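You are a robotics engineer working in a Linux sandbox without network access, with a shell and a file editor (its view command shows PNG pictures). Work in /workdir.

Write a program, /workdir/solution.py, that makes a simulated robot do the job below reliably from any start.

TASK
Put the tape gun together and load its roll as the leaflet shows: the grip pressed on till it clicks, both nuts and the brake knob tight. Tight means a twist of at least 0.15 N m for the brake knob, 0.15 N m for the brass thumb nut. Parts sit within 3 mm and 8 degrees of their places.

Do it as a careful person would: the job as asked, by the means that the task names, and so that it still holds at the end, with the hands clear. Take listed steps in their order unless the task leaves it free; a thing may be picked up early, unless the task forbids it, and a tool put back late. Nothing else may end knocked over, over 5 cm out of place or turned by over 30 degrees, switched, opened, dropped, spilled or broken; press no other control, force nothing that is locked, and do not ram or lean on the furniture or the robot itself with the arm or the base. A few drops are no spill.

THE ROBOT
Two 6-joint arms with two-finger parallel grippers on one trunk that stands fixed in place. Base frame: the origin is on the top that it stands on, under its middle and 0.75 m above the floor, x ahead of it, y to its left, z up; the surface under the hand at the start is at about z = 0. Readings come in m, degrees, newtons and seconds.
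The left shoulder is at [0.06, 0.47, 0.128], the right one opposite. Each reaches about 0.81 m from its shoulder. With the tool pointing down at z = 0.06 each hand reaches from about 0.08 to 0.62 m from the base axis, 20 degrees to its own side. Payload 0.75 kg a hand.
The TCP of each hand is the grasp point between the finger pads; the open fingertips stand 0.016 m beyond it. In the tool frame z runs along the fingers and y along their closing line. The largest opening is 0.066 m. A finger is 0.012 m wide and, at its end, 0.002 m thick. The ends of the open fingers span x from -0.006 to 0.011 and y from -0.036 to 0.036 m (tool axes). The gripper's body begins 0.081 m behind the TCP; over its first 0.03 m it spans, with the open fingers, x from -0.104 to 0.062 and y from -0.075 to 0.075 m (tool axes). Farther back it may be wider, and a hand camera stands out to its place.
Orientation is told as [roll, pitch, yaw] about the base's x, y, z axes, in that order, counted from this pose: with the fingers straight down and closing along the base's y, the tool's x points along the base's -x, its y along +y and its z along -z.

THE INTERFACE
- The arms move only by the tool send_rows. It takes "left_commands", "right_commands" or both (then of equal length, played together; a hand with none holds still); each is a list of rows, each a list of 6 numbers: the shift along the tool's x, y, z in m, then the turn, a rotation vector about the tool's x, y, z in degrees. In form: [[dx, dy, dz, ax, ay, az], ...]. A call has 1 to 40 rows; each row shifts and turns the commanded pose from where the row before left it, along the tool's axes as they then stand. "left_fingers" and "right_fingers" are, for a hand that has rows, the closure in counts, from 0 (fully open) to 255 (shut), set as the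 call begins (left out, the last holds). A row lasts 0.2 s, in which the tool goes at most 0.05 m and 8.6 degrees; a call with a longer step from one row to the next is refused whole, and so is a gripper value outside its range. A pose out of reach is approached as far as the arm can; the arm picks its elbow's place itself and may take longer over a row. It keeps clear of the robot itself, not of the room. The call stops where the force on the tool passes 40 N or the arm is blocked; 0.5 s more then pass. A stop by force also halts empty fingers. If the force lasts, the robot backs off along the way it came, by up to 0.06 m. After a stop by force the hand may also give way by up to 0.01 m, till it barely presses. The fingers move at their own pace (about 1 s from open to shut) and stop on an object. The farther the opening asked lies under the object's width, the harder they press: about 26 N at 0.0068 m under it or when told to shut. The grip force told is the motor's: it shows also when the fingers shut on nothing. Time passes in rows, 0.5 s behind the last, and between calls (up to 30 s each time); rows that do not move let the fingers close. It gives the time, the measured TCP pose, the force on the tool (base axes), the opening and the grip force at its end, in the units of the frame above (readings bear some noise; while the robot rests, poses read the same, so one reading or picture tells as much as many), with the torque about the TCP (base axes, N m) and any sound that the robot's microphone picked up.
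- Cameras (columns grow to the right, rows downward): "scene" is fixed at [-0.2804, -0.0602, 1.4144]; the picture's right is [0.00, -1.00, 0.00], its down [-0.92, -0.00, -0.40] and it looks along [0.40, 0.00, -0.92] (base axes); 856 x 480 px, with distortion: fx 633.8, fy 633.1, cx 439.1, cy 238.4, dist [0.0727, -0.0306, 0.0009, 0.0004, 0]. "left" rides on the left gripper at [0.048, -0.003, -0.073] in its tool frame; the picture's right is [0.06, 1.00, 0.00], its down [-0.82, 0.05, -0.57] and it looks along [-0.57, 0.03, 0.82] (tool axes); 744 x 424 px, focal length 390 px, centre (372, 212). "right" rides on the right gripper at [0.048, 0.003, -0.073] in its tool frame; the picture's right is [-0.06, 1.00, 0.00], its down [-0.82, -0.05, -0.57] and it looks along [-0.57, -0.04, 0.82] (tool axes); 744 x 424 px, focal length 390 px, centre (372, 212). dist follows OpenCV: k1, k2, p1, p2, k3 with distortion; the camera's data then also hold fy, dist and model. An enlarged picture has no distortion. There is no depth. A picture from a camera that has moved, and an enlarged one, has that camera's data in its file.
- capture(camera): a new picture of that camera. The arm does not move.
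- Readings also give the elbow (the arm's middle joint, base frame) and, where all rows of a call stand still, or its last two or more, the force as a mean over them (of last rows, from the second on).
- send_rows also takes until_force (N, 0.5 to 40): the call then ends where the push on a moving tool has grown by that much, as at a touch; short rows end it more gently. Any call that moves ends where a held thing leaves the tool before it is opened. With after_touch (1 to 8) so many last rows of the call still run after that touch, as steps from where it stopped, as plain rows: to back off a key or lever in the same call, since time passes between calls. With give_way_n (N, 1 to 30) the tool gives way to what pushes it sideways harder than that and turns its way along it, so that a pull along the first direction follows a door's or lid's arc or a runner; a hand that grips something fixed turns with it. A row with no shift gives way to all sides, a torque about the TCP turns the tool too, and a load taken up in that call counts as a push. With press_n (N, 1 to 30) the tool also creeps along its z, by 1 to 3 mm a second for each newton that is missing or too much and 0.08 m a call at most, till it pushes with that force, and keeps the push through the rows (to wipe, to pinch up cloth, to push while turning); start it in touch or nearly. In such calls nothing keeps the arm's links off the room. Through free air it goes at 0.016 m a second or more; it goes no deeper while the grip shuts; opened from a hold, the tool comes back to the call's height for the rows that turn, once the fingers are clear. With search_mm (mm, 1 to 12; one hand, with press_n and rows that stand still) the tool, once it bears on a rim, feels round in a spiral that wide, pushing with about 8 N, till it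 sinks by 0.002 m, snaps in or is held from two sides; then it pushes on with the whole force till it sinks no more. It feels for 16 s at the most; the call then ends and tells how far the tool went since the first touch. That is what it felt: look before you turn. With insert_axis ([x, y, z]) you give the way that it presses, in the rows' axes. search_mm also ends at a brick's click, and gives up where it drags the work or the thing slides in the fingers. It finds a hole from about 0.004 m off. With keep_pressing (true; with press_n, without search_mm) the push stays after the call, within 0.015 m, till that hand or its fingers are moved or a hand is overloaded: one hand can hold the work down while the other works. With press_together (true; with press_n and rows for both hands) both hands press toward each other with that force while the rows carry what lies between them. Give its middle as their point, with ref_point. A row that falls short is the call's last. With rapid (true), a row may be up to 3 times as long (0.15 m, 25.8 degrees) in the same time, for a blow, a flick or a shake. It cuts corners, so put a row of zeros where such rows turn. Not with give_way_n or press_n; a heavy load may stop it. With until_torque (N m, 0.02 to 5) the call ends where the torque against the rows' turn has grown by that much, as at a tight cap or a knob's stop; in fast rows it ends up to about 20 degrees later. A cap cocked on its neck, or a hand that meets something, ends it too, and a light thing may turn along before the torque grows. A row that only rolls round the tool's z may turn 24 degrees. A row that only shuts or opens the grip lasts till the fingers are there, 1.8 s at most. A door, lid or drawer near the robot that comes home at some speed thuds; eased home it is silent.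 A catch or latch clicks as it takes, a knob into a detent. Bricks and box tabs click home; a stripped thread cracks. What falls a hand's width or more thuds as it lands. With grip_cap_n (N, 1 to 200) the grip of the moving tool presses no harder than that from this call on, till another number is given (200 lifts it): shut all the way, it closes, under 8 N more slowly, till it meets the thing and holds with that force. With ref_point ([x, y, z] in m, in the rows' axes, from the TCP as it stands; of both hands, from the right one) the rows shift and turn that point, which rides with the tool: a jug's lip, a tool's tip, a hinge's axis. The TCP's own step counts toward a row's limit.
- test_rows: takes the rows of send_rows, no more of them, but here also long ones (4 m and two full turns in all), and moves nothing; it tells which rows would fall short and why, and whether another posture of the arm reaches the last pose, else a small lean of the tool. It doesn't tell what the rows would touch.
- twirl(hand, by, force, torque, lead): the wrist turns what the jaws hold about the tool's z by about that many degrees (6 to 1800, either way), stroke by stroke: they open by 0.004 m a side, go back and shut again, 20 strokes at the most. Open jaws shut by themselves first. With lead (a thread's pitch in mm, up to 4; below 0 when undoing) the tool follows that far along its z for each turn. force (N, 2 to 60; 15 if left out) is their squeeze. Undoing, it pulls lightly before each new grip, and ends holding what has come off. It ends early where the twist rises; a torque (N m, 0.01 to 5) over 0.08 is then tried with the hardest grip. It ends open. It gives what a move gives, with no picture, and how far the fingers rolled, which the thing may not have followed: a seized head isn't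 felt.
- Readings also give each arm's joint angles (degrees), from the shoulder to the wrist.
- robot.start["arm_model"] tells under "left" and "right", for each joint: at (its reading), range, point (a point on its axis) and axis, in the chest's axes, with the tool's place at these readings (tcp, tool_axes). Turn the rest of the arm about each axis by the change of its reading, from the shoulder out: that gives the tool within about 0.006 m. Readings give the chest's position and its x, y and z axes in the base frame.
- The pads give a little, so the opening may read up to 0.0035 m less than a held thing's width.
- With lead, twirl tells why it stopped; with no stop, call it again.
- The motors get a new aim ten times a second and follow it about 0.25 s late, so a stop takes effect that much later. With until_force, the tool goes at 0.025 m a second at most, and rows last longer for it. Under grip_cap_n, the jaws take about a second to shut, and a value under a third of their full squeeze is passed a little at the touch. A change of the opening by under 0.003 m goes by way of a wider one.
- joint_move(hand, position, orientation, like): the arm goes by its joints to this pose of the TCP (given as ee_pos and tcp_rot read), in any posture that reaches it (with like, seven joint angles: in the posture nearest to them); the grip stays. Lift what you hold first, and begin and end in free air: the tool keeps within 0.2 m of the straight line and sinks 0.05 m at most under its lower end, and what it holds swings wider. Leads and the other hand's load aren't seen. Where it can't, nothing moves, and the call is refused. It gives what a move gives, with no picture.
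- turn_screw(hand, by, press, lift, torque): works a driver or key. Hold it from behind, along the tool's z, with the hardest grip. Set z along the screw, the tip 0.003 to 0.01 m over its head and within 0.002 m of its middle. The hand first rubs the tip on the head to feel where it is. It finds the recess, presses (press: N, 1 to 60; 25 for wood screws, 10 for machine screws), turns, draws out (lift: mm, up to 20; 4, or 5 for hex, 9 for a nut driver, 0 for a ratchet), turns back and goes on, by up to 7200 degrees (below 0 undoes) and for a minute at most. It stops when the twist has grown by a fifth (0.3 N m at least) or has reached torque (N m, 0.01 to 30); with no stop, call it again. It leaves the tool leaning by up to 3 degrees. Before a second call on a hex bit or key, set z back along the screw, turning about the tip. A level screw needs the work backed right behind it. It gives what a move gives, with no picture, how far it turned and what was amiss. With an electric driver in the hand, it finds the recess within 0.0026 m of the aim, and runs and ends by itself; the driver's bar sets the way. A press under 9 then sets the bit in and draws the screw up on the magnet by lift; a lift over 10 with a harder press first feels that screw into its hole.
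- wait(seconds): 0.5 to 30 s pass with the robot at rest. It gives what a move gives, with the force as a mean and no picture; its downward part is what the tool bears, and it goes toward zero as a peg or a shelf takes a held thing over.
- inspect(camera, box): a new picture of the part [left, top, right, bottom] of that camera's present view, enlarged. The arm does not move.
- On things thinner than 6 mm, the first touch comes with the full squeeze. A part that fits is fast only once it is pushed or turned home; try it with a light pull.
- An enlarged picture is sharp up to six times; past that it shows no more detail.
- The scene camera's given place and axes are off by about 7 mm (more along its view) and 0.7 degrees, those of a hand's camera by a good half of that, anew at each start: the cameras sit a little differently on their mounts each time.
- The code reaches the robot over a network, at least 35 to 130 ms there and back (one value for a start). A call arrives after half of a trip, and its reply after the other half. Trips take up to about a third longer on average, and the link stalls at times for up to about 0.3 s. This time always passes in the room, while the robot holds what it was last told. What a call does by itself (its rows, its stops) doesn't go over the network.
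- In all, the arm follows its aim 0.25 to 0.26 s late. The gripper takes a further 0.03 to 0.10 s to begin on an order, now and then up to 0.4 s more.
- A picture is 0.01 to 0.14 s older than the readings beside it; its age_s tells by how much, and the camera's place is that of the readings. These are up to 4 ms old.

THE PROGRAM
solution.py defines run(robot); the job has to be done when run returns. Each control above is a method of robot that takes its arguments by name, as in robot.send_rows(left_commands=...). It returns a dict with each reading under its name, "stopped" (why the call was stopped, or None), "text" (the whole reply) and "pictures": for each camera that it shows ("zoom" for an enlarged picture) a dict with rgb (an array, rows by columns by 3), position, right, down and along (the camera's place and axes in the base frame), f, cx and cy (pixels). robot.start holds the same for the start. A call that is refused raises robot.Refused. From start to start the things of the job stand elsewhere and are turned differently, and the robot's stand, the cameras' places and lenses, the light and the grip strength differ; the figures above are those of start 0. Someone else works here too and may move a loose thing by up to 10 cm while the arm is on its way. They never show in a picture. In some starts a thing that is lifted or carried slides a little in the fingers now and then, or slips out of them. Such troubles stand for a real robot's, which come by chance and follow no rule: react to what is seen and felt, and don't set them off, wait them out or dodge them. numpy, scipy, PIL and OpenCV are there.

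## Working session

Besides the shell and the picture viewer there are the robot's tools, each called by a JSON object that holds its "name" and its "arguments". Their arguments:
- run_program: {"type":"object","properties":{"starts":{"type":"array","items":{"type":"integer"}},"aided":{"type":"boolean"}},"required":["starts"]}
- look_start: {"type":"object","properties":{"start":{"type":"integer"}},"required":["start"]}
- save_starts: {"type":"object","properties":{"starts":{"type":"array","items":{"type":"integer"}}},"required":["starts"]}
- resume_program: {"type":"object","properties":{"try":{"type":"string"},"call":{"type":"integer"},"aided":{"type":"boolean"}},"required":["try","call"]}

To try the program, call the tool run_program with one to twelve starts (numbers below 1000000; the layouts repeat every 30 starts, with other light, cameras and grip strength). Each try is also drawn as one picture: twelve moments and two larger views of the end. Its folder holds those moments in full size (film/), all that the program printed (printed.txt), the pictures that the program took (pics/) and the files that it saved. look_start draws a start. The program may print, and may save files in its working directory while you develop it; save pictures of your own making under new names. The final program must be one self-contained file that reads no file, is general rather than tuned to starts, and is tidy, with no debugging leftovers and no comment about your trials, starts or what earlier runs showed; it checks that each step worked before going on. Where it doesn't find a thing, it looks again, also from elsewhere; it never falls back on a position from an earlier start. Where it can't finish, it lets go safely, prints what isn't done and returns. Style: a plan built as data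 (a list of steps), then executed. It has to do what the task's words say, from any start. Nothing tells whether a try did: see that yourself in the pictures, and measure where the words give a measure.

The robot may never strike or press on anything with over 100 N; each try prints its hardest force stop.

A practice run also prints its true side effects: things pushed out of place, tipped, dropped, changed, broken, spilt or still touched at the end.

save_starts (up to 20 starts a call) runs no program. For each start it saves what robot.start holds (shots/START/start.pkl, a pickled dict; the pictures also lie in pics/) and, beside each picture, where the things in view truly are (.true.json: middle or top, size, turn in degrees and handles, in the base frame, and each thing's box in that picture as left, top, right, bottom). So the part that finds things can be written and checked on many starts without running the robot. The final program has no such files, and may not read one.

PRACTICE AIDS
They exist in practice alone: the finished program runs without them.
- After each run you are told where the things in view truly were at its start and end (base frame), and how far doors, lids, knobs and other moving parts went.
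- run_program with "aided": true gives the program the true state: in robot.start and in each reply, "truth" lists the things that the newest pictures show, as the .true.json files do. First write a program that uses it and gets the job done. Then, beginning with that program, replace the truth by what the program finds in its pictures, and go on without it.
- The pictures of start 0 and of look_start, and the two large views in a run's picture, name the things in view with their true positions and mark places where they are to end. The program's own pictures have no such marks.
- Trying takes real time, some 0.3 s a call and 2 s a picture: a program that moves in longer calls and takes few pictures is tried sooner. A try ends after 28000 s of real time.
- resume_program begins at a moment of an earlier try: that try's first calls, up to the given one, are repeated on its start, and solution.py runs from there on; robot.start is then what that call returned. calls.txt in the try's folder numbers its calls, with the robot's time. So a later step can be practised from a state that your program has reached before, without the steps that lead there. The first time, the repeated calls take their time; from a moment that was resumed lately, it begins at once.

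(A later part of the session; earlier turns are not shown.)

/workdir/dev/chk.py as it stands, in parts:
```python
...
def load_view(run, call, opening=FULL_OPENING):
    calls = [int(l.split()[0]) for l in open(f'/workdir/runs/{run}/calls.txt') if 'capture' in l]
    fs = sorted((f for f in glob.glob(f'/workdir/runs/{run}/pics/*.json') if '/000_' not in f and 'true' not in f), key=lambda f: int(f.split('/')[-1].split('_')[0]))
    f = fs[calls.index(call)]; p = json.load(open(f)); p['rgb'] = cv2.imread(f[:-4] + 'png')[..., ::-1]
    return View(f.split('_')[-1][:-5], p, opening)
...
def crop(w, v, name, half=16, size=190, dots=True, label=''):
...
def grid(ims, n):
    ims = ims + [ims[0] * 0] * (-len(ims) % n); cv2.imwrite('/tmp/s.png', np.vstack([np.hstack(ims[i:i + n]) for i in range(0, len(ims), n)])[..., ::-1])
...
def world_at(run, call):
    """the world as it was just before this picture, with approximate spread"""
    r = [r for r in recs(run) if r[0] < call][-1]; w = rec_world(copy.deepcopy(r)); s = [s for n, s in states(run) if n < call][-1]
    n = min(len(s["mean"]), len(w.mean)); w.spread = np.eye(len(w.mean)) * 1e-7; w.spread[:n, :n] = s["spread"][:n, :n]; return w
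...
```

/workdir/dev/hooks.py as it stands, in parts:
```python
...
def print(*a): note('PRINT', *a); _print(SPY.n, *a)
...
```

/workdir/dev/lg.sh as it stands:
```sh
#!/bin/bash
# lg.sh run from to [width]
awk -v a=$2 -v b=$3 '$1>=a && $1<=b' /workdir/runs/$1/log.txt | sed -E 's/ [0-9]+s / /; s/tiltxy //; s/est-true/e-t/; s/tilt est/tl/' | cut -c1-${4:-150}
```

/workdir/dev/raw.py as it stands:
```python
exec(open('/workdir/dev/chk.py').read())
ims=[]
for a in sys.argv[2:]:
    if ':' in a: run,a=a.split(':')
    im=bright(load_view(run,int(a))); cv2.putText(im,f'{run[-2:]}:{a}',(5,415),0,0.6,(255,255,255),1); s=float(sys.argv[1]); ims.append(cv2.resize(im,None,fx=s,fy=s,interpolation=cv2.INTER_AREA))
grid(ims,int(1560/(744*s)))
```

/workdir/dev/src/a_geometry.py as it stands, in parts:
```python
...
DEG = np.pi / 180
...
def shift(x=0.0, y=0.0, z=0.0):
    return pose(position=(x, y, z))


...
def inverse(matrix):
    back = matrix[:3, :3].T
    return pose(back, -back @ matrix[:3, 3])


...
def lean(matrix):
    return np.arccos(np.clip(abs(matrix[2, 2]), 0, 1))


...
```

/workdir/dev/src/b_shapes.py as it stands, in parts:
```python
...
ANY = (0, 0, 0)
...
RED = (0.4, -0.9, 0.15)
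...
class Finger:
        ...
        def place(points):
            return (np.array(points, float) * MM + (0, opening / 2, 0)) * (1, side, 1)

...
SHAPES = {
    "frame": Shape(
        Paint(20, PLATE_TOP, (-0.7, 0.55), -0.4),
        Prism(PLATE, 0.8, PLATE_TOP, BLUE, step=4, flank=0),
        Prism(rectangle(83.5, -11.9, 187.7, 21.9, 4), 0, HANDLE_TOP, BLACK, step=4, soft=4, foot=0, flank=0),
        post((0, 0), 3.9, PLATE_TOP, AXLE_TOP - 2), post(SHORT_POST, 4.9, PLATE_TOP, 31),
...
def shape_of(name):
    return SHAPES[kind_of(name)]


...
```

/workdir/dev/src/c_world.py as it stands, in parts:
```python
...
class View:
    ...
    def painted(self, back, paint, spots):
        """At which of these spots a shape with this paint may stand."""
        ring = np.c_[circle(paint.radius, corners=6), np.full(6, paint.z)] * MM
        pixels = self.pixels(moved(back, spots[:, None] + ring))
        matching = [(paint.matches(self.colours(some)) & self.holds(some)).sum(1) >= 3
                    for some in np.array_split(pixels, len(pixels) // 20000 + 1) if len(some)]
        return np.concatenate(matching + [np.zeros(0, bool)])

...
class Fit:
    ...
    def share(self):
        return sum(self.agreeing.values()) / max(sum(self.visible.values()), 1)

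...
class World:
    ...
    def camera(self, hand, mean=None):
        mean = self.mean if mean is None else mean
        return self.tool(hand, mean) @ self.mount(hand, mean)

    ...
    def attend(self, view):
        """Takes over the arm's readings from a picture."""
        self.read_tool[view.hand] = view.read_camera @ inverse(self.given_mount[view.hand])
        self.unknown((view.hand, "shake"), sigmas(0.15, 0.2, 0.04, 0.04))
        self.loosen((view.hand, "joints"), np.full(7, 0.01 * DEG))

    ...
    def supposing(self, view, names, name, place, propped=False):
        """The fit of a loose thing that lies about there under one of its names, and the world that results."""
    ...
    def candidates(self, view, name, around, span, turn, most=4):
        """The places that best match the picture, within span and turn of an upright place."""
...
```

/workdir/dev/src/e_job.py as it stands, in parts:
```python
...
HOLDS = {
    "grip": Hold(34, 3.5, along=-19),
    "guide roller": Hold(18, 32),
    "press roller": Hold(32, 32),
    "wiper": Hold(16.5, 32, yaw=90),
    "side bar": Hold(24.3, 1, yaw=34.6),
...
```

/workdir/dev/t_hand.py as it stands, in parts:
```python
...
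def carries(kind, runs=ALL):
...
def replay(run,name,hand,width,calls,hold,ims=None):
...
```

View /tmp/s.png

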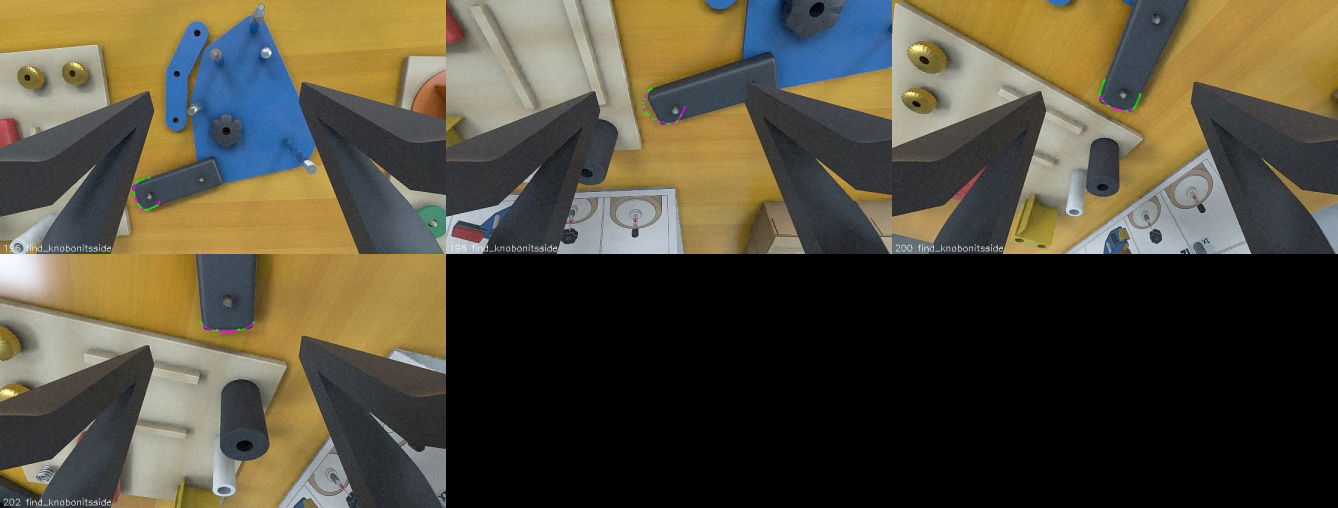

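```bash
cd /workdir; for s in 2 5 8 11; do echo "== $s"; grep -n "PRINT\|DROP\|STEP" runs/034_start$s/log.txt | cut -c1-140; done
```

```text
== 2
71:32 88s STEP washer
88:50 113s DROP washer [347.6 156. 141.6]
90:52 116s PRINT washer: dropped
121:85 161s DROP washer [342.6 120.4 139.7]
123:87 164s PRINT washer: dropped
151:116 203s PRINT washer: the washer was missed by the fingers
206:190 304s PRINT washer OK [(0, [0.314, 0.064, 0.006])]
207:190 304s STEP hub
224:209 329s DROP hub [242.3 128.1 181.1]
226:211 331s PRINT hub: dropped
306:292 466s PRINT hub: the hub is nowhere to be seen
394:381 612s PRINT hub: the hub is nowhere to be seen
482:470 758s PRINT hub: the hub is nowhere to be seen
483:470 758s PRINT hub FAILED [(3, [0.23, 0.129, 0.033])]
491:478 768s STEP roll
509:500 798s DROP roll [344.6 234.7 171.7]
511:502 800s PRINT roll: dropped
540:534 846s DROP roll [332.8 126.6 168.6]
542:536 849s PRINT roll: dropped
607:614 955s PRINT roll: the roll is off its seat
666:673 1030s PRINT roll: the roll is off its seat
667:673 1030s PRINT roll FAILED [(0, [0.315, 0.063, 0.028])]
673:680 1040s STEP disc
691:697 1064s DROP disc [262.3 169.8 140.6]
692:699 1066s PRINT disc: dropped
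724:732 1109s DROP disc [265.5 199.3 134.6]
726:734 1111s PRINT disc: dropped
796:807 1210s PRINT disc: the disc is off its seat
805:817 1228s PRINT disc: the disc is not where it was
806:817 1228s PRINT disc FAILED [(0, [0.314, 0.064, 0.057])]
== 5
71:32 83s STEP washer
88:51 111s DROP washer [282.8 82.2 137.7]
90:53 114s PRINT washer: dropped
117:81 152s PRINT washer: the washer was missed by the fingers
154:115 202s PRINT washer: the washer was missed by the fingers
191:149 252s PRINT washer: the washer was missed by the fingers
192:149 252s PRINT washer FAILED [(0, [0.279, 0.083, 0.006])]
201:160 270s STEP hub
219:181 302s DROP hub [227.7 135. 183.5]
221:183 304s PRINT hub: dropped
304:268 458s PRINT hub: the hub is nowhere to be seen
371:357 588s PRINT hub OK [(1, [0.304, 0.067, 0.034])]
372:357 588s STEP roll
389:378 617s DROP roll [317.9 153.9 172.6]
391:380 620s PRINT roll: dropped
420:410 660s DROP roll [326.1 181.9 173.7]
421:412 663s PRINT roll: dropped
471:478 748s PRINT roll OK [(1, [0.304, 0.069, 0.035])]
472:478 748s STEP disc
489:497 773s DROP disc [225.6 326.9 146.2]
491:499 775s PRINT disc: dropped
523:534 826s DROP disc [227.3 229.4 151.1]
525:536 828s PRINT disc: dropped
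551:561 863s PRINT disc: the disc is not where it was
577:586 900s PRINT disc: the disc is not where it was
578:586 900s PRINT disc FAILED [(180, [0.234, 0.295, 0.013])]
== 8
71:32 88s STEP washer
88:50 113s DROP washer [298.2 151.6 124.6]
90:52 115s PRINT washer: dropped
122:85 161s DROP washer [331.9 77. 142.5]
123:87 163s PRINT washer: dropped
185:163 278s PRINT washer OK [(0, [0.341, 0.065, 0.006])]
186:163 278s STEP hub
203:185 309s DROP hub [245.2 168.9 186.6]
204:187 312s PRINT hub: dropped
233:220 360s DROP hub [314.3 92.4 185.4]
234:222 363s PRINT hub: dropped
313:301 500s PRINT hub: the hub is nowhere to be seen
393:382 636s PRINT hub: the hub is nowhere to be seen
394:382 636s PRINT hub FAILED [(119, [0.183, 0.129, 0.028])]
402:390 646s STEP roll
420:412 677s DROP roll [327.5 96.9 171.7]
422:414 680s PRINT roll: dropped
452:450 730s DROP roll [322.9 73. 177.5]
453:452 733s PRINT roll: dropped
527:527 873s PRINT roll: the roll is nowhere to be seen
603:604 1014s PRINT roll: the roll is nowhere to be seen
604:604 1014s PRINT roll FAILED [(65, [0.315, 0.106, 0.059])]
612:612 1025s STEP disc
630:632 1053s DROP disc [271.2 220.8 146.6]
632:634 1056s PRINT disc: dropped
664:666 1099s DROP disc [290. 177.9 147.5]
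665:668 1101s PRINT disc: dropped
768:730 1173s PRINT disc: the disc does not go onto its post
778:743 1196s PRINT disc: the left arm was stopped: stopped in row 2 (left hand): the held thing left the tool; the commanded pose is now th
779:743 1196s PRINT disc FAILED [(5, [0.217, 0.364, 0.215])]
== 11
71:32 86s STEP washer
88:48 105s DROP washer [349.2 171.1 139.4]
90:50 108s PRINT washer: dropped
118:76 146s PRINT washer: the washer was missed by the fingers
151:109 190s DROP washer [341.2 129.7 138.]
153:111 193s PRINT washer: dropped
206:182 294s PRINT washer OK [(0, [0.338, 0.087, 0.006])]
207:182 294s STEP hub
224:201 321s DROP hub [261.7 165.7 183.2]
226:203 324s PRINT hub: dropped
279:270 417s PRINT hub OK [(0, [0.337, 0.087, 0.035])]
280:270 417s STEP roll
297:291 444s DROP roll [363.7 279.9 160.6]
299:293 446s PRINT roll: dropped
329:328 497s DROP roll [337.5 252.7 173.3]
331:330 500s PRINT roll: dropped
383:400 593s PRINT roll OK [(0, [0.338, 0.087, 0.035])]
384:400 593s STEP disc
401:415 610s DROP disc [241.2 174. 138.2]
403:417 612s PRINT disc: dropped
460:471 678s PRINT disc OK [(0, [0.337, 0.087, 0.066])]
```

```bash
cd /workdir; for s in 1 10; do echo "== $s"; grep "PRINT\|DROP\|STEP" runs/034_start$s/log.txt | cut -c1-140 | head -16; done
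```

```text
== 1
34 92s STEP side bar
55 126s DROP side bar [271.9 -96.3 114.2]
57 128s PRINT side bar: dropped
92 180s DROP side bar [250. 20. 132.7]
94 183s PRINT side bar: dropped
129 236s PRINT side bar: the side bar is not where it was
157 278s PRINT side bar: the side bar was missed by the fingers
157 278s PRINT side bar FAILED [(0, [0.252, 0.019, 0.003])]
167 290s STEP knob
182 306s DROP knob [191.7 -226.6 74.7]
184 308s PRINT knob: dropped
211 366s PRINT knob: the knob is not where it was
237 426s PRINT knob: the knob is not where it was
263 486s PRINT knob: the knob is not where it was
263 486s PRINT knob FAILED [(56, [0.182, -0.226, 0.024])]
272 503s STEP press roller
== 10
32 86s STEP side bar
49 111s DROP side bar [202.6 -12.8 116.3]
51 113s PRINT side bar: dropped
73 142s PRINT side bar: the side bar is not where it was
97 177s PRINT side bar: the side bar is not where it was
121 213s PRINT side bar: the side bar is not where it was
121 213s PRINT side bar FAILED [(0, [0.193, -0.061, 0.003])]
130 224s STEP knob
149 254s DROP knob [201.7 -197.6 142.2]
151 256s PRINT knob: dropped
184 305s DROP knob [245.9 -26. 140.1]
186 307s PRINT knob: dropped
252 410s PRINT knob: the knob has slipped in the fingers
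264 435s PRINT knob: the frame is nowhere to be seen
264 435s PRINT knob FAILED [(0, [0.145, 0.056, 0.008])]
273 450s PRINT the frame is nowhere to be seen
```

```bash
cd /workdir; dev/lg.sh 034_start5 55 81 160; echo; dev/lg.sh 034_start10 53 73 160; echo; dev/lg.sh 034_start2 213 232 160; echo; dev/lg.sh 034_start11 60 76 160
```

```text
55 fingers 12.0 -> 12.2 0.1
56 lift 40 z 196.4 push -5.0
57 fingers 66.0 -> 65.6 0.0
60 travel left [220. 360. 240.] yaw -0 floor 121 miss [-0.7 1.4 1.9]
62 travel right [201.5 22.9 167.6] yaw -0 floor 100 miss [-1.1 1.7 5.7]
63 track right fits 1 frame 0.92/207
63 frame in None [304.9 63.5 -0.] [-0. 0.] yaw -95.7 e-t [-1.8 -1.5 -0.] tl 0.0 true 0 yaw -96.0
64 travel right [220. -360. 240.] yaw -0 floor 100 miss [-4.3 -0.9 0.9]
65 travel left [245.8 73.6 187.1] yaw -0 floor 120 miss [1.3 -4.7 4.9]
66 discover left washer True 1.00/42 [280.2 80.8 1.7] e-t [-1.8 -1.2 -2.3] tl 0.0 true 0 yaw -76.0
67 travel left [224.8 77.6 143.6] yaw -0 floor 120 miss [0.7 -1. 16.5]
68 discover left washer True 1.00/40 [280.8 80.5 1.7] e-t [-1.2 -1.5 -2.3] tl 0.0 true 0 yaw -76.0
69 travel left [242.2 121.2 125.2] yaw -50 floor 122 miss [0.4 -0.8 9.6]
70 discover left washer True 0.98/41 [281.1 79.1 1.9] e-t [-0.9 -2.9 -2.1] tl 0.1 true 0 yaw -76.0
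71 lift 5 z 126.6 push -18.7
72 travel left [281.1 76.1 61.9] yaw -90 floor 121 miss [-0.2 0. 2.7]
73 discover left washer True 1.00/49 [280.1 79.7 3.2] e-t [-1.9 -2.3 -0.8] tl 0.2 true 0 yaw -76.0
74 approach miss [0.1 -1.9 -0.3] turn [-0.2 -0.2 -0.] push -2.4 aside [-0.2 -1.9] w 65.6 F [-0.1 -0.5 2.4]
75 track left fits 1 washer 0.98/47, left 0.95/76
75 washer in None [280. 79.6 3.2] [0. -0.3] yaw -90.0 e-t [-2. -2.4 -0.8] tl 0.3 true 0 yaw -76.0
76 fingers 52.0 -> 52.5 0.0
77 approach miss [0.2 -1.7 -0.2] turn [-0.5 -0.4 0.1] push -4.0 aside [0.2 -4.1] w 52.5 F [-0.7 1.3 0.7]
79 sink miss [-0.1 0.9 -4.6] turn [0.3 0.1 0.1] push -2.3 aside [-0.6 -1.3] w 52.5 F [1.4 -0.9 0.3]
80 track left fits 1 washer 0.98/58
80 washer in None [280. 79.7 3.3] [-0.1 -0.4] yaw -90.0 e-t [-1. -2.3 -0.7] tl 0.4 true 0 yaw -76.0
81 settle miss [-0.2 0.4 -3.4] turn [0.2 0.1 0.1] push -0.7 aside [-0.7 -1.] w 52.5 F [-1.3 2.5 6.4]
81 PRINT washer: the washer was missed by the fingers

54 fingers 12.0 -> 12.0 0.1
55 lift 40 z 167.2 push -14.6
56 fingers 66.0 -> 65.8 0.1
58 travel right [202.6 18.1 169.8] yaw 0 floor 101 miss [0.1 0.7 5.]
59 track right fits 1 frame 0.93/221
59 frame in None [303.7 72. -0.] [0. -0.] yaw -89.3 e-t [-3.9 -0.9 -0.] tl 0.0 true 0 yaw -89.0
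60 travel right [166.8 -2.7 182.4] yaw -0 floor 101 miss [-1.1 -1.3 22.]
61 discover right side bar True 1.00/135 [202.6 -20.1 1.7] e-t [-3.8 -0.9 6.7] tl 0.1 true 7 yaw -69.0
62 travel right [151.7 -16.2 124.1] yaw -0 floor 100 miss [-0.6 1.1 19.5]
63 discover right side bar True 0.99/134 [203.1 -19.9 1.1] e-t [-3.3 -0.7 6.1] tl 0.6 true 7 yaw -69.0
64 travel right [172.9 21.4 125.5] yaw -50 floor 102 miss [1.4 2. 6.4]
65 discover right side bar True 1.00/109 [203. -20.8 -0.1] e-t [-3.4 -1.6 4.9] tl 0.4 true 7 yaw -69.0
66 travel right [205.5 -22.5 61.9] yaw -34 floor 101 miss [-0.1 0.1 -0.6]
67 discover right side bar True 0.98/89 [202. -19.9 1.9] e-t [-4.4 -0.7 6.9] tl 0.4 true 7 yaw -69.0
68 approach miss [0.3 0.3 0.1] turn [-0. 0.2 -0.4] push 0.4 aside [0.2 0.3] w 65.8 F [-0.1 1.3 0.6]
69 track right fits 1 side bar 0.90/85, right 0.94/75
69 side bar in None [201.9 -19.8 2.] [0.3 -0.7] yaw -68.9 e-t [-4.5 -0.6 7.] tl 0.8 true 7 yaw -69.0
70 fingers 36.3 -> 35.9 1.2
71 approach miss [0. -0.3 -0.5] turn [-0.2 0.1 -0.2] push 0.2 aside [1.2 -0.3] w 35.9 F [0.4 0.5 1.2]
72 sink miss [0.1 0.6 -4.5] turn [-0.3 0.2 -0.1] push -0.3 aside [1.2 0.4] w 35.9 F [0.5 1. 3.2]
73 track right fits 1 ~side bar 0.13/12
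73 side bar in None [201.9 -19.8 2.] [0.3 -0.7] yaw -68.9 e-t [1.4 15.3 7.] tl 0.8 true 7 yaw -62.0
73 PRINT side bar: the side bar is not where it was

215 travel left [220. 360. 240.] yaw -0 floor 100 miss [-1.3 1.6 1.7]
217 travel right [218.4 14.4 174.6] yaw 0 floor 100 miss [-2.1 1.7 3.5]
218 track right fits 1 frame 0.92/221, washer 0.98/44
218 frame in None [322.8 63.1 0.] [-0. 0.] yaw -93.5 e-t [8.8 -1. 0.] tl 0.0 true 0 yaw -93.0
218 washer in frame [-0.6 -0. 3.9] [-0.5 1.1] yaw 90.0 e-t [8.8 -0.3 -0.1] tl 1.2 true 0 yaw -17.0
219 travel right [220. -360. 240.] yaw -0 floor 101 miss [-1.2 -1.1 2.3]
220 travel left [206.3 118.6 183.2] yaw -0 floor 100 miss [1.3 -3.5 4.5]
221 discover left hub False [0.41/49] 
222 travel left [167.3 60.4 183.2] yaw -0 floor 99 miss [-0.3 -3.4 5.4]
223 discover left hub False [0.43/43] 
224 travel left [167.3 210.4 183.2] yaw -0 floor 99 miss [-0.2 1.4 7.9]
225 discover left hub False [0.51/31] 
226 travel left [307.3 60.4 183.2] yaw -0 floor 120 miss [-0.1 0.6 6.]
227 discover left hub True 0.71/74 [238.4 129.2 7.] e-t [8.4 0.2 3.] tl 2.3 true 3 yaw -91.0
228 travel left [186.8 123.5 123.1] yaw -0 floor 120 miss [0.6 -1.4 8.7]
229 discover left hub False [0.27/31] 
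230 travel left [200.9 165. 111.9] yaw -50 floor 101 miss [1.9 -1.5 6.5]
231 discover left hub False [0.32/33] 
232 travel left [202.6 91.8 124.3] yaw 40 floor 100 miss [1.8 -3.2 5.2]

60 track right fits 1 frame 0.96/230
60 frame in None [338.3 84. -0.] [0. -0.] yaw -86.6 e-t [0.4 -1.7 -0.] tl 0.0 true 0 yaw -87.0
61 travel right [220. -360. 240.] yaw -0 floor 103 miss [0.5 -4. 3.6]
62 travel left [315.9 170. 190.9] yaw -0 floor 86 miss [-0.3 -3.1 5.8]
63 discover left washer True 1.00/59 [345.4 161. 5.4] e-t [1.4 -1. -2.6] tl 0.0 true 0 yaw -101.0
63 discover left hub True 1.00/65 [229.4 230.3 7.5] e-t [0.4 -1.7 -0.5] tl 0.3 true 0 yaw -101.0
64 travel left [289.3 161.8 110.1] yaw -0 floor 86 miss [-0.7 -1.7 10.5]
65 discover left washer True 1.00/59 [347. 160.9 5.] e-t [3. -1.1 -3.] tl 0.1 true 0 yaw -101.0
66 travel left [310. 204.5 112.] yaw -50 floor 88 miss [0.7 -1.2 11.5]
67 discover left washer True 0.95/56 [346.6 159.1 5.] e-t [2.6 -2.9 -3.] tl 0.2 true 0 yaw -101.0
68 lift 20 z 128.5 push -16.0
69 travel left [349.6 159.1 65.] yaw -0 floor 121 miss [-0.2 -0.3 2.4]
70 discover left washer True 1.00/59 [345.7 161. 6.5] e-t [1.7 -1. -1.5] tl 0.1 true 0 yaw -101.0
71 approach miss [0.2 0.1 -1.3] turn [-0.2 -0.2 0.1] push -1.1 aside [-0. -0.1] w 65.5 F [0.7 -0.8 5.6]
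72 track left fits 1 washer 0.97/57, left 0.97/74
72 washer in None [345.8 161.1 6.7] [0.3 0.] yaw -180.0 e-t [1.8 -0.9 -1.3] tl 0.3 true 0 yaw -101.0
73 fingers 52.0 -> 52.5 0.1
74 approach miss [0.3 -0.1 0.9] turn [-0.3 -0.1 -0.] push -3.3 aside [0.5 -0.8] w 52.5 F [0.1 0.5 1.1]
75 sink miss [0.2 -0.1 -8.5] turn [-0.3 -0.1 -0.1] push 0.2 aside [0.6 -0.8] w 52.7 F [-1.4 -0.1 8.9]
76 track left fits 1 washer 0.92/54
76 washer in None [345.8 160.9 6.7] [0.3 0.1] yaw -180.0 e-t [1.8 -1.1 -1.3] tl 0.3 true 0 yaw -101.0
76 settle miss [0.3 -0.3 -8.5] turn [-0.3 -0.1 -0.1] push 0.2 aside [0.6 -0.8] w 52.7 F [-1.4 -0.1 8.9]
76 PRINT washer: the washer was missed by the fingers
```

```bash
cd /workdir; python3 dev/raw.py 0.6 034_start5:80 034_start11:76 034_start10:69 73 034_start2:221 229 231 227 034_start1:129
```

```text
(no output)
```

View /tmp/s.png

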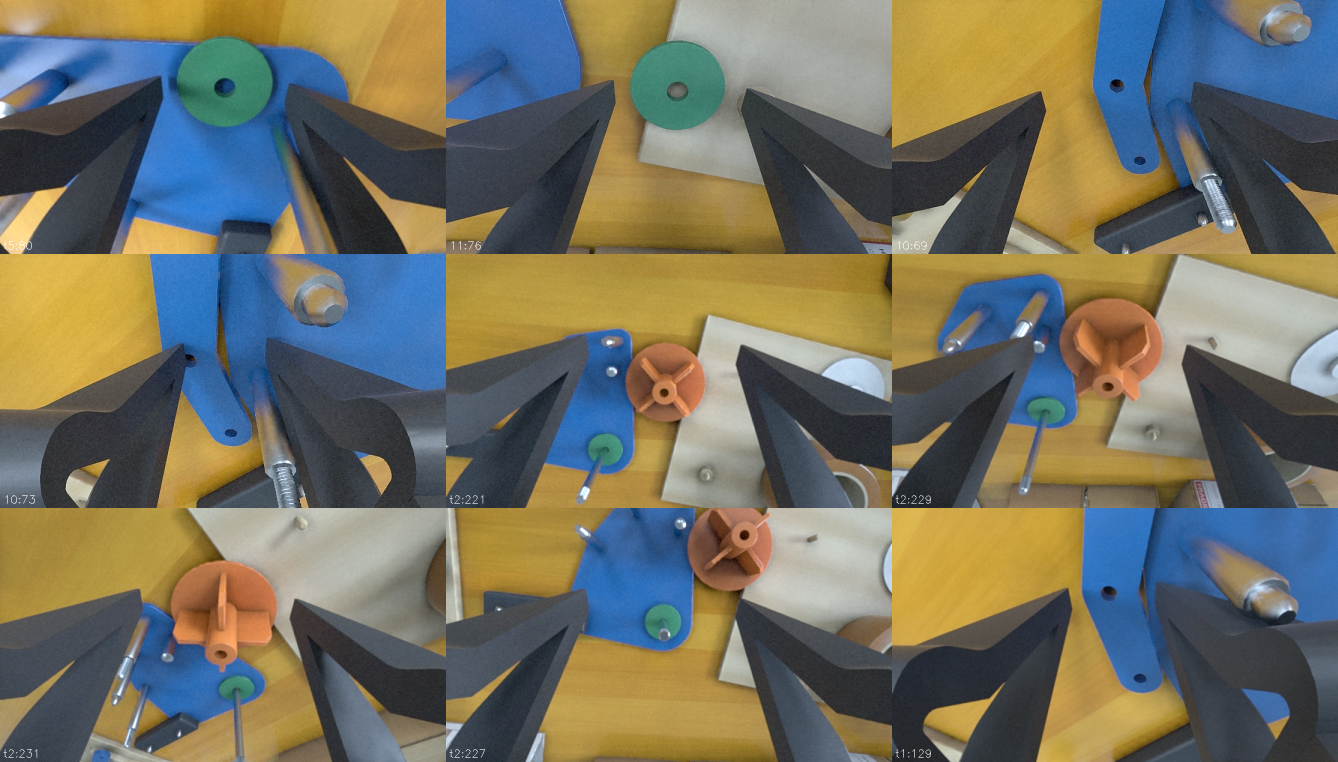

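```bash
cd /workdir; cat dev/chk.py; cat dev/t_guise.py | head -60; ls runs/034_start2
```

```text
"""offline helpers: replay a picture of a run against the state saved before a step"""
exec(open('/workdir/dev/core.py').read())
def load_world(run, k):
    w = World(); vars(w).update(pickle.load(open(f'/workdir/runs/{run}/state_{k}.pkl', 'rb'))[0]); return w
def load_view(run, call, opening=FULL_OPENING):
    calls = [int(l.split()[0]) for l in open(f'/workdir/runs/{run}/calls.txt') if 'capture' in l]
    fs = sorted((f for f in glob.glob(f'/workdir/runs/{run}/pics/*.json') if '/000_' not in f and 'true' not in f), key=lambda f: int(f.split('/')[-1].split('_')[0]))
    f = fs[calls.index(call)]; p = json.load(open(f)); p['rgb'] = cv2.imread(f[:-4] + 'png')[..., ::-1]
    return View(f.split('_')[-1][:-5], p, opening)
def bright(v): return (255 * np.clip(v.image / 190, 0, 1) ** 0.7).astype('uint8')
def recs(run):
    out = []
    with open(f'/workdir/runs/{run}/rec.pkl', 'rb') as f:
        while True:
            try: out.append(pickle.load(f))
            except EOFError: return out
def rec_world(r):
    w = World(); vars(w).update(r[4]); w.spread = np.zeros((len(w.mean),) * 2); return w
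def crop(w, v, name, half=16, size=190, dots=True, label=''):
    rel = inverse(w.camera(v.hand)) @ w.place(name); c = moved(rel, np.array([[0, 0, shape_of(name).height / 2]]))[0]
    p = v.pixels(c); k = size / 2 / (half * MM * v.focus / c[2])
    im = cv2.warpAffine(bright(v), np.array([[k, 0, size / 2 - k * (p[0] - .5)], [0, k, size / 2 - k * (p[1] - .5)]]), (size, size), flags=cv2.INTER_CUBIC)
    rows = w.visible_edges(v, name, w.mean)
    if dots and len(rows):
        _, px, n = v.project(rel, rows); f = v.find_edges(px, n, rows[:, 6:9], 2.5)
        for q, e in zip(px, f): cv2.circle(im, tuple((((q - p) * k + size / 2) * 8).round().astype(int)), 8, (0, 255, 0) if abs(e) < 1.2 else (255, 0, 255), -1, cv2.LINE_AA, 3)
    cv2.putText(im, label, (2, size - 4), 0, 0.4, (255, 255, 255), 1); return im
def grid(ims, n):
    ims = ims + [ims[0] * 0] * (-len(ims) % n); cv2.imwrite('/tmp/s.png', np.vstack([np.hstack(ims[i:i + n]) for i in range(0, len(ims), n)])[..., ::-1])
import functools
recs = functools.lru_cache(None)(recs)
@functools.lru_cache(None)
def states(run): return sorted(((lambda s: (s[3], s[0]))(pickle.load(open(f, 'rb'))) for f in glob.glob(f'/workdir/runs/{run}/state_*.pkl')), key=lambda s: s[0])
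def world_at(run, call):
    """the world as it was just before this picture, with approximate spread"""
    r = [r for r in recs(run) if r[0] < call][-1]; w = rec_world(copy.deepcopy(r)); s = [s for n, s in states(run) if n < call][-1]
    n = min(len(s["mean"]), len(w.mean)); w.spread = np.eye(len(w.mean)) * 1e-7; w.spread[:n, :n] = s["spread"][:n, :n]; return w
def pick_cases(kind, runs):
    out = []
    for run in runs:
        L = open(f'/workdir/runs/{run}/log.txt').read().split('\n')
        for a, b in zip(L, L[1:]):
            m = re.match(r'(\d+) \d+s +discover (\w+) (.*?) (True|False)', b); t = re.search(r'travel \w+ \[(.*?)\]', a)
            if m and t and kind_of(m[3]) == kind:
                g = np.array(t[1].split(), float) * MM
                if g[2] < 0.15: out.append((run, int(m[1]), m[3], shift(g[0], g[1], g[2] - above_tips(m[3]) - 0.04 - (3.5 if kind == 'nut' and run < '029' else hold_of(m[3]).tips) * MM - TIP_Z), m[4]))
    return out
RUNS = [f'020_start{s}' for s in range(30, 42)]
exec(open('/workdir/dev/chk.py').read())
kind=sys.argv[1]; ims=[]; tab=[]
for run,call,name,around,old in pick_cases(kind,[r for r in sorted(os.listdir('/workdir/runs')) if r[:3] in sys.argv[2]]):
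    v=load_view(run,call); res=[]; ws=[]
    r=[r for r in recs(run) if r[0]>=call][:1]
    if not r: continue
    c=[t for t in r[0][5] if TRUE[t['name']][0]==kind]
    t=min(c,key=lambda t:np.linalg.norm(np.array(t['centre'][:2])-around[:2,3])) if c else {}
    for g in guises(name):
        w=world_at(run,call); w.attend(v); w.things.pop(name,None)
        ok=w.discover(v,[g],around,.02); res.append(w.fit(v,[g],3).share() if ok else 0); ws.append((w,g) if ok else None)
    tilt=t.get('tilt') or 0; tab.append((tilt,*res))
    if tilt>20 or max(res[1:])>res[0]-0.12:
        print(run[-2:],call,'tilt',tilt,np.round(res,2))
        if any(ws): ims+= [crop(*(x or next(filter(None,ws)))[:1],v,(x or next(filter(None,ws)))[1],half=20,dots=bool(x),label=f'{run[-2:]}:{call} {s:.2f} t{tilt:.0f}') for x,s in zip(ws,res)]
tab=np.array(tab); up=tab[tab[:,0]<20]; print(len(up),'upright: margin pct',np.percentile(up[:,1]-up[:,2:].max(1),[0,2,10,50]))
if ims: grid(ims[:45],9)
calls.txt
film
film.png
log.txt
ov
pics
printed.txt
rec.pkl
solution.py
state_di.pkl
state_hu.pkl
state_ro.pkl
state_wa.pkl
```

```bash
cd /workdir; cat > /tmp/t1.py <<'EOF'
exec(open('/workdir/dev/chk.py').read())
run='034_start2'; ims=[]
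for call in (221,223,225,227,229,231):
    w=world_at(run,call); v=load_view(run,call); w.attend(v); w.things.pop('hub',None)
    around=shift(0.24,0.13,0.008)
    c=w.candidates(v,'hub',around,0.14,np.pi)
    print(call,[np.round(p[:3,3]*1e3) for p in c])
    back=inverse(w.camera('left'))
    print('  painted',v.painted(back,shape_of('hub').paint,np.array([[0.238,0.129,0.005]])))
    fit,t=w.supposing(v,['hub'],'hub',shift(0.238,0.129,0.005),True)
    print('  ',fit.share(),fit.visible,np.round(t.place('hub')[:3,3]*1e3),lean(t.place('hub'))/DEG)
    ims.append(crop(t,v,'hub',half=60,size=400,label=str(call)))
grid(ims,3)
EOF
python3 /tmp/t1.py
```

```text
221 [array([235., 129.,   8.])]
  painted [ True]
   0.6753138075313808 {'hub': np.float64(119.49999999999999)} [238. 129.   9.] 1.975922012432425
223 [array([239., 129.,   8.])]
  painted [ True]
   0.6501403180542563 {'hub': np.float64(106.9)} [238. 128.   9.] 2.231352195434162
225 [array([239., 129.,   8.])]
  painted [ True]
   0.692410119840213 {'hub': np.float64(75.10000000000001)} [240. 128.   2.] 3.8811465052111296
227 [array([239., 129.,   8.])]
  painted [ True]
   0.6958174904942966 {'hub': np.float64(105.19999999999999)} [238. 129.   7.] 2.267476970205447
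229 [array([235., 129.,   8.])]
  painted [ True]
   0.6321009918845808 {'hub': np.float64(110.89999999999999)} [239. 130.   7.] 2.5601298321859325
231 [array([239., 129.,   8.])]
  painted [ True]
   0.6210902591599643 {'hub': np.float64(111.89999999999999)} [239. 130.   7.] 3.346357772635168
```

View /tmp/s.png

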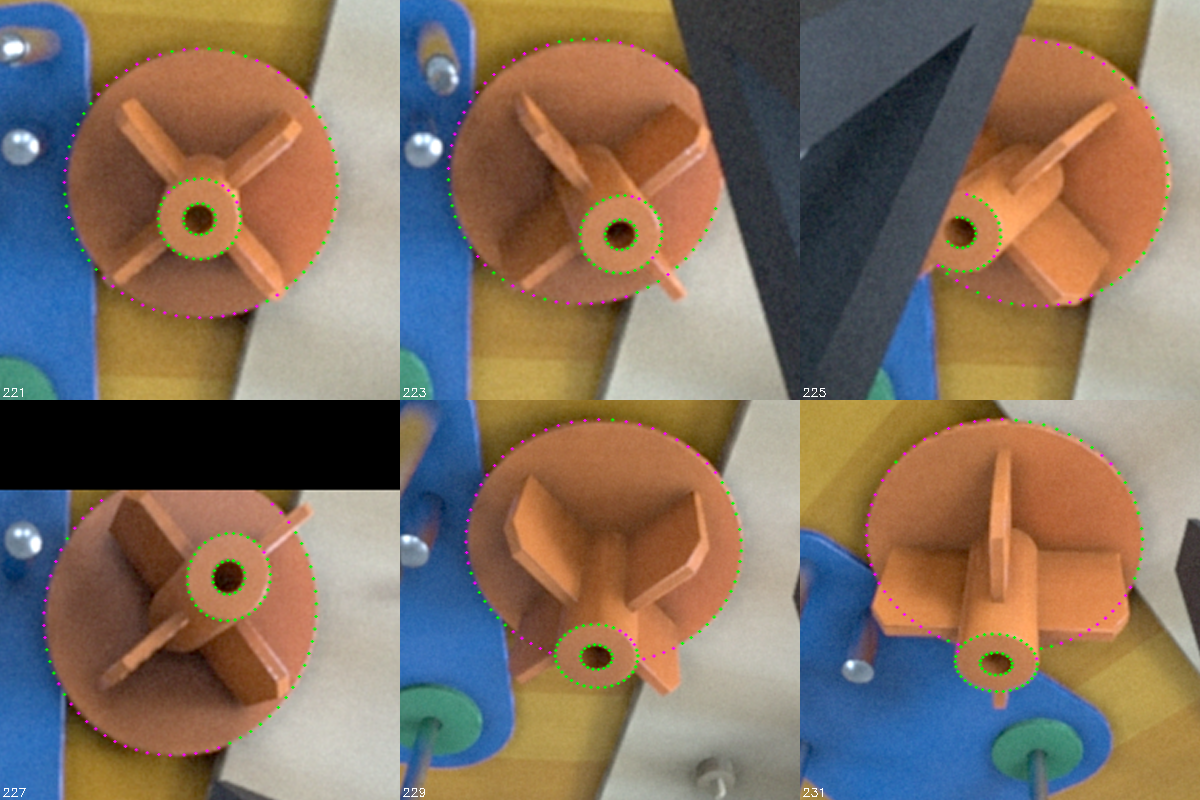

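```bash
cd /workdir; cat dev/t_pick.py; cat dev/t_hand.py; cat > /tmp/t1.py <<'EOF'
exec(open('/workdir/dev/chk.py').read())
run='034_start2'
for tint in (RED, ANY, (0.3,-0.75,0.6)):
  SHAPES['hub'].pieces[0].tint=tint
  out=[]
  for call in (221,223,225,227,229,231):
    w=world_at(run,call); v=load_view(run,call); w.attend(v); w.things.pop('hub',None)
    fit,t=w.supposing(v,['hub'],'hub',shift(0.238,0.129,0.005),True)
    out.append((round(fit.share(),2),np.round(t.place('hub')[:3,3]*1e3).tolist(),round(lean(t.place('hub'))/DEG,1)))
  print(tint,out)
EOF
python3 /tmp/t1.py
```

```text
exec(open('/workdir/dev/chk.py').read())
for kind in sys.argv[1].split(','):
    res=[];bad=[]
    for run,call,name,around,old in pick_cases(kind,[r for r in sorted(os.listdir('/workdir/runs')) if r[:3] in sys.argv[2]]):
        w=world_at(run,call); v=load_view(run,call); w.attend(v)
        if shape_of(name).period:
            r=[r for r in recs(run) if r[0]>=call and name in r[4]['things']]
            if not r: continue
            around=upright(around[:3,3],heading(rec_world(r[0]).place(name)))
        w.things.pop(name,None)
        if w.discover(v,[name],around,.02,15*DEG):
            P=w.place(name); f=w.fit(v,[name],3); g=w.things[name][1][2,3]
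            res.append((f.share(),(P[2,3]/MM+4)%8-4))
            if abs(res[-1][1])>2.5: bad.append(f'z{run[-2:]}:{call}={res[-1][1]:.1f}/g{g/MM:.0f}')
        else: bad.append(f'{run[-2:]}:{call}({old[0]})')
    res=np.array(res); print(kind,len(res),'share',np.sort(res[:,0])[[0,len(res)//2]],'z %.1f sd %.1f'%(res[:,1].mean(),res[:,1].std()),*bad[:9])
"""replays the in-hand looks of one kind of part"""
exec(open('/workdir/dev/chk.py').read())
ALL=[f'020_start{s}' for s in range(30,42)]+[f'025_start{s}' for s in range(42,54)]+[f'028_start{s}' for s in range(54,66)]
def carries(kind, runs=ALL):
    for run in runs:
        caps=[int(l.split()[0]) for l in open(f'/workdir/runs/{run}/calls.txt') if 'capture' in l]
        closed=False; cur=None; name=hand=None
        for l in open(f'/workdir/runs/{run}/log.txt'):
            if not l[0].isdigit(): continue
            n=int(l.split()[0]); m=re.match(r'\d+ \d+s +track (\w+) fits \d+ ~?(.*?) \d',l)
            if m and cur is None: hand,name=m[1],m[2]
            if ' fingers ' in l: closed=' fingers 0.0' in l; width=float(l.split()[-2])*MM if closed else width if cur else 0
            if cur and (' fingers ' in l or 'left the tool' in l or 'has slipped' in l):
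                if kind_of(cur[0])==kind: yield run,*cur[:2],cur[3],[c for c in caps if cur[2]<c<=n]
                cur=None
            if re.search(r' lift 25 ',l) and closed and cur is None: cur=name,hand,n,width
def replay(run,name,hand,width,calls,hold,ims=None):
    out=[]; base=inverse(hold.grasps()[0]); mean=np.zeros(6); spread=np.diag(doubt(name,0.8,0.8,1.2,2)**2)
    for c in calls:
        w=world_at(run,c); w.spread*=0; v=load_view(run,c,width); w.read_tool[hand]=v.read_camera@inverse(w.given_mount[hand]); w.things[name]=hand,base; s=w.slots[name]; w.mean[s]=mean; w.spread[np.ix_(s,s)]=spread
        class A: opening=width; view=staticmethod(lambda: v)
        j=Job.__new__(Job); j.world=w; j.arms={hand:A}
        try: j.sight_load(hand,name); ok=True
        except Trouble: ok=False
        mean,spread=w.mean[s],w.spread[np.ix_(s,s)]; f=w.fit(v,[name],3); L=w.local(name); out.append((c,ok,f.share(),*((L-base)[:3,3]/MM),lean(L)/DEG))
        if ims is not None: ims[c]=crop(w,v,name,half=1.5*SHAPES[kind_of(name)].radius/MM+4,label=f'{run[-2:]}:{c} {f.share():.2f}')
    return out
if __name__=='__main__':
    kind=sys.argv[1]; show=[]; tot=[]
    for run,name,hand,width,calls in carries(kind,[r for r in ALL if r[:3] in sys.argv[2]]):
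        if not calls: continue
        ims={}; o=replay(run,name,hand,width,calls,Hold(24,3.5,along=0) if kind=='nut' else Hold(14,3),ims); a=np.array(o,float); tot.append(a)
        odd=not a[:,1].all() or np.ptp(a[:,3])>0.7 or np.abs(a[:,3]).max()>1.2 or np.abs(a[:,5]).max()>2 or a[:,6].max()>3.5
        if odd: print(run[-2:],calls[0],'ok',a[:,1].astype(int),'sh',a[:,2].min().round(2),'x',a[:,3].round(1),'z',a[:,5].round(1),'tilt',a[:,6].max().round(1)); show.append(ims[int(a[a[:,2].argmin(),0])])
    a=np.vstack(tot); print(len(tot),'carries',len(a),'looks; failed',int((a[:,1]==0).sum()),'share pct',np.percentile(a[:,2],[0,5,25,50]))
    if show: grid(show[:24],8)
(0.4, -0.9, 0.15) [(np.float64(0.68), [238.0, 129.0, 9.0], np.float64(2.0)), (np.float64(0.65), [238.0, 128.0, 9.0], np.float64(2.2)), (np.float64(0.69), [240.0, 128.0, 2.0], np.float64(3.9)), (np.float64(0.7), [238.0, 129.0, 7.0], np.float64(2.3)), (np.float64(0.63), [239.0, 130.0, 7.0], np.float64(2.6)), (np.float64(0.62), [239.0, 130.0, 7.0], np.float64(3.3))]
(0, 0, 0) [(np.float64(0.95), [238.0, 129.0, 6.0], np.float64(2.5)), (np.float64(0.96), [239.0, 130.0, 5.0], np.float64(2.5)), (np.float64(0.94), [238.0, 129.0, 6.0], np.float64(3.3)), (np.float64(0.96), [238.0, 130.0, 5.0], np.float64(2.4)), (np.float64(0.9), [239.0, 130.0, 6.0], np.float64(2.9)), (np.float64(0.92), [239.0, 129.0, 7.0], np.float64(3.3))]
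(0.3, -0.75, 0.6) [(np.float64(0.66), [238.0, 130.0, 8.0], np.float64(3.0)), (np.float64(0.72), [239.0, 130.0, 7.0], np.float64(3.0)), (np.float64(0.69), [238.0, 130.0, 6.0], np.float64(3.8)), (np.float64(0.67), [238.0, 130.0, 7.0], np.float64(3.0)), (np.float64(0.6), [239.0, 131.0, 6.0], np.float64(3.4)), (np.float64(0.66), [239.0, 130.0, 7.0], np.float64(3.4))]
```

```bash
cd /workdir; cat > /tmp/t2.py <<'EOF'
import sys
src=open('/workdir/dev/t_pick.py').read()
head,rest=src.split('\n',1)
exec(head)
for tint in (RED,ANY):
    SHAPES['hub'].pieces[0].tint=tint
    exec(rest)
EOF
time python3 /tmp/t2.py hub 028,032,033
cat > /tmp/t3.py <<'EOF'
__name__='x'
exec(open('/workdir/dev/t_hand.py').read())
runs=[r for r in sorted(os.listdir('/workdir/runs')) if r[:3] in ('032','033')]
for tint in (RED,ANY):
    SHAPES['hub'].pieces[0].tint=tint; tot=[]
    for run,name,hand,width,calls in carries('hub',runs):
        if not calls: continue
        tot.append(np.array(replay(run,name,hand,width,calls,HOLDS['hub']),float))
    a=np.vstack(tot); print(tint,len(tot),len(a),'failed',int((a[:,1]==0).sum()),'share',np.percentile(a[:,2],[0,5,25,50]).round(2),'xyz tilt mean',a[:,3:].mean(0).round(2),'sd',a[:,3:].std(0).round(2))
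EOF
time python3 /tmp/t3.py
```

```text
hub 34 share [0.86 0.94] z -0.6 sd 0.4 83:792(T) 83:794(T)
hub 34 share [0.91 0.94] z -0.8 sd 0.4 83:792(T) 83:794(T)
(0.4, -0.9, 0.15) 25 78 failed 0 share [0.75 0.81 0.86 0.9 ] xyz tilt mean [ 0.14 -0.21 -0.36  0.42] sd [0.56 0.19 0.68 0.17]
(0, 0, 0) 25 78 failed 0 share [0.79 0.79 0.88 0.91] xyz tilt mean [ 0.07 -0.07 -0.21  0.31] sd [0.59 0.17 0.64 0.15]
real	0m10.684s
user	0m15.826s
sys	0m0.217s

real	0m28.559s
user	0m55.398s
sys	0m0.261s
```

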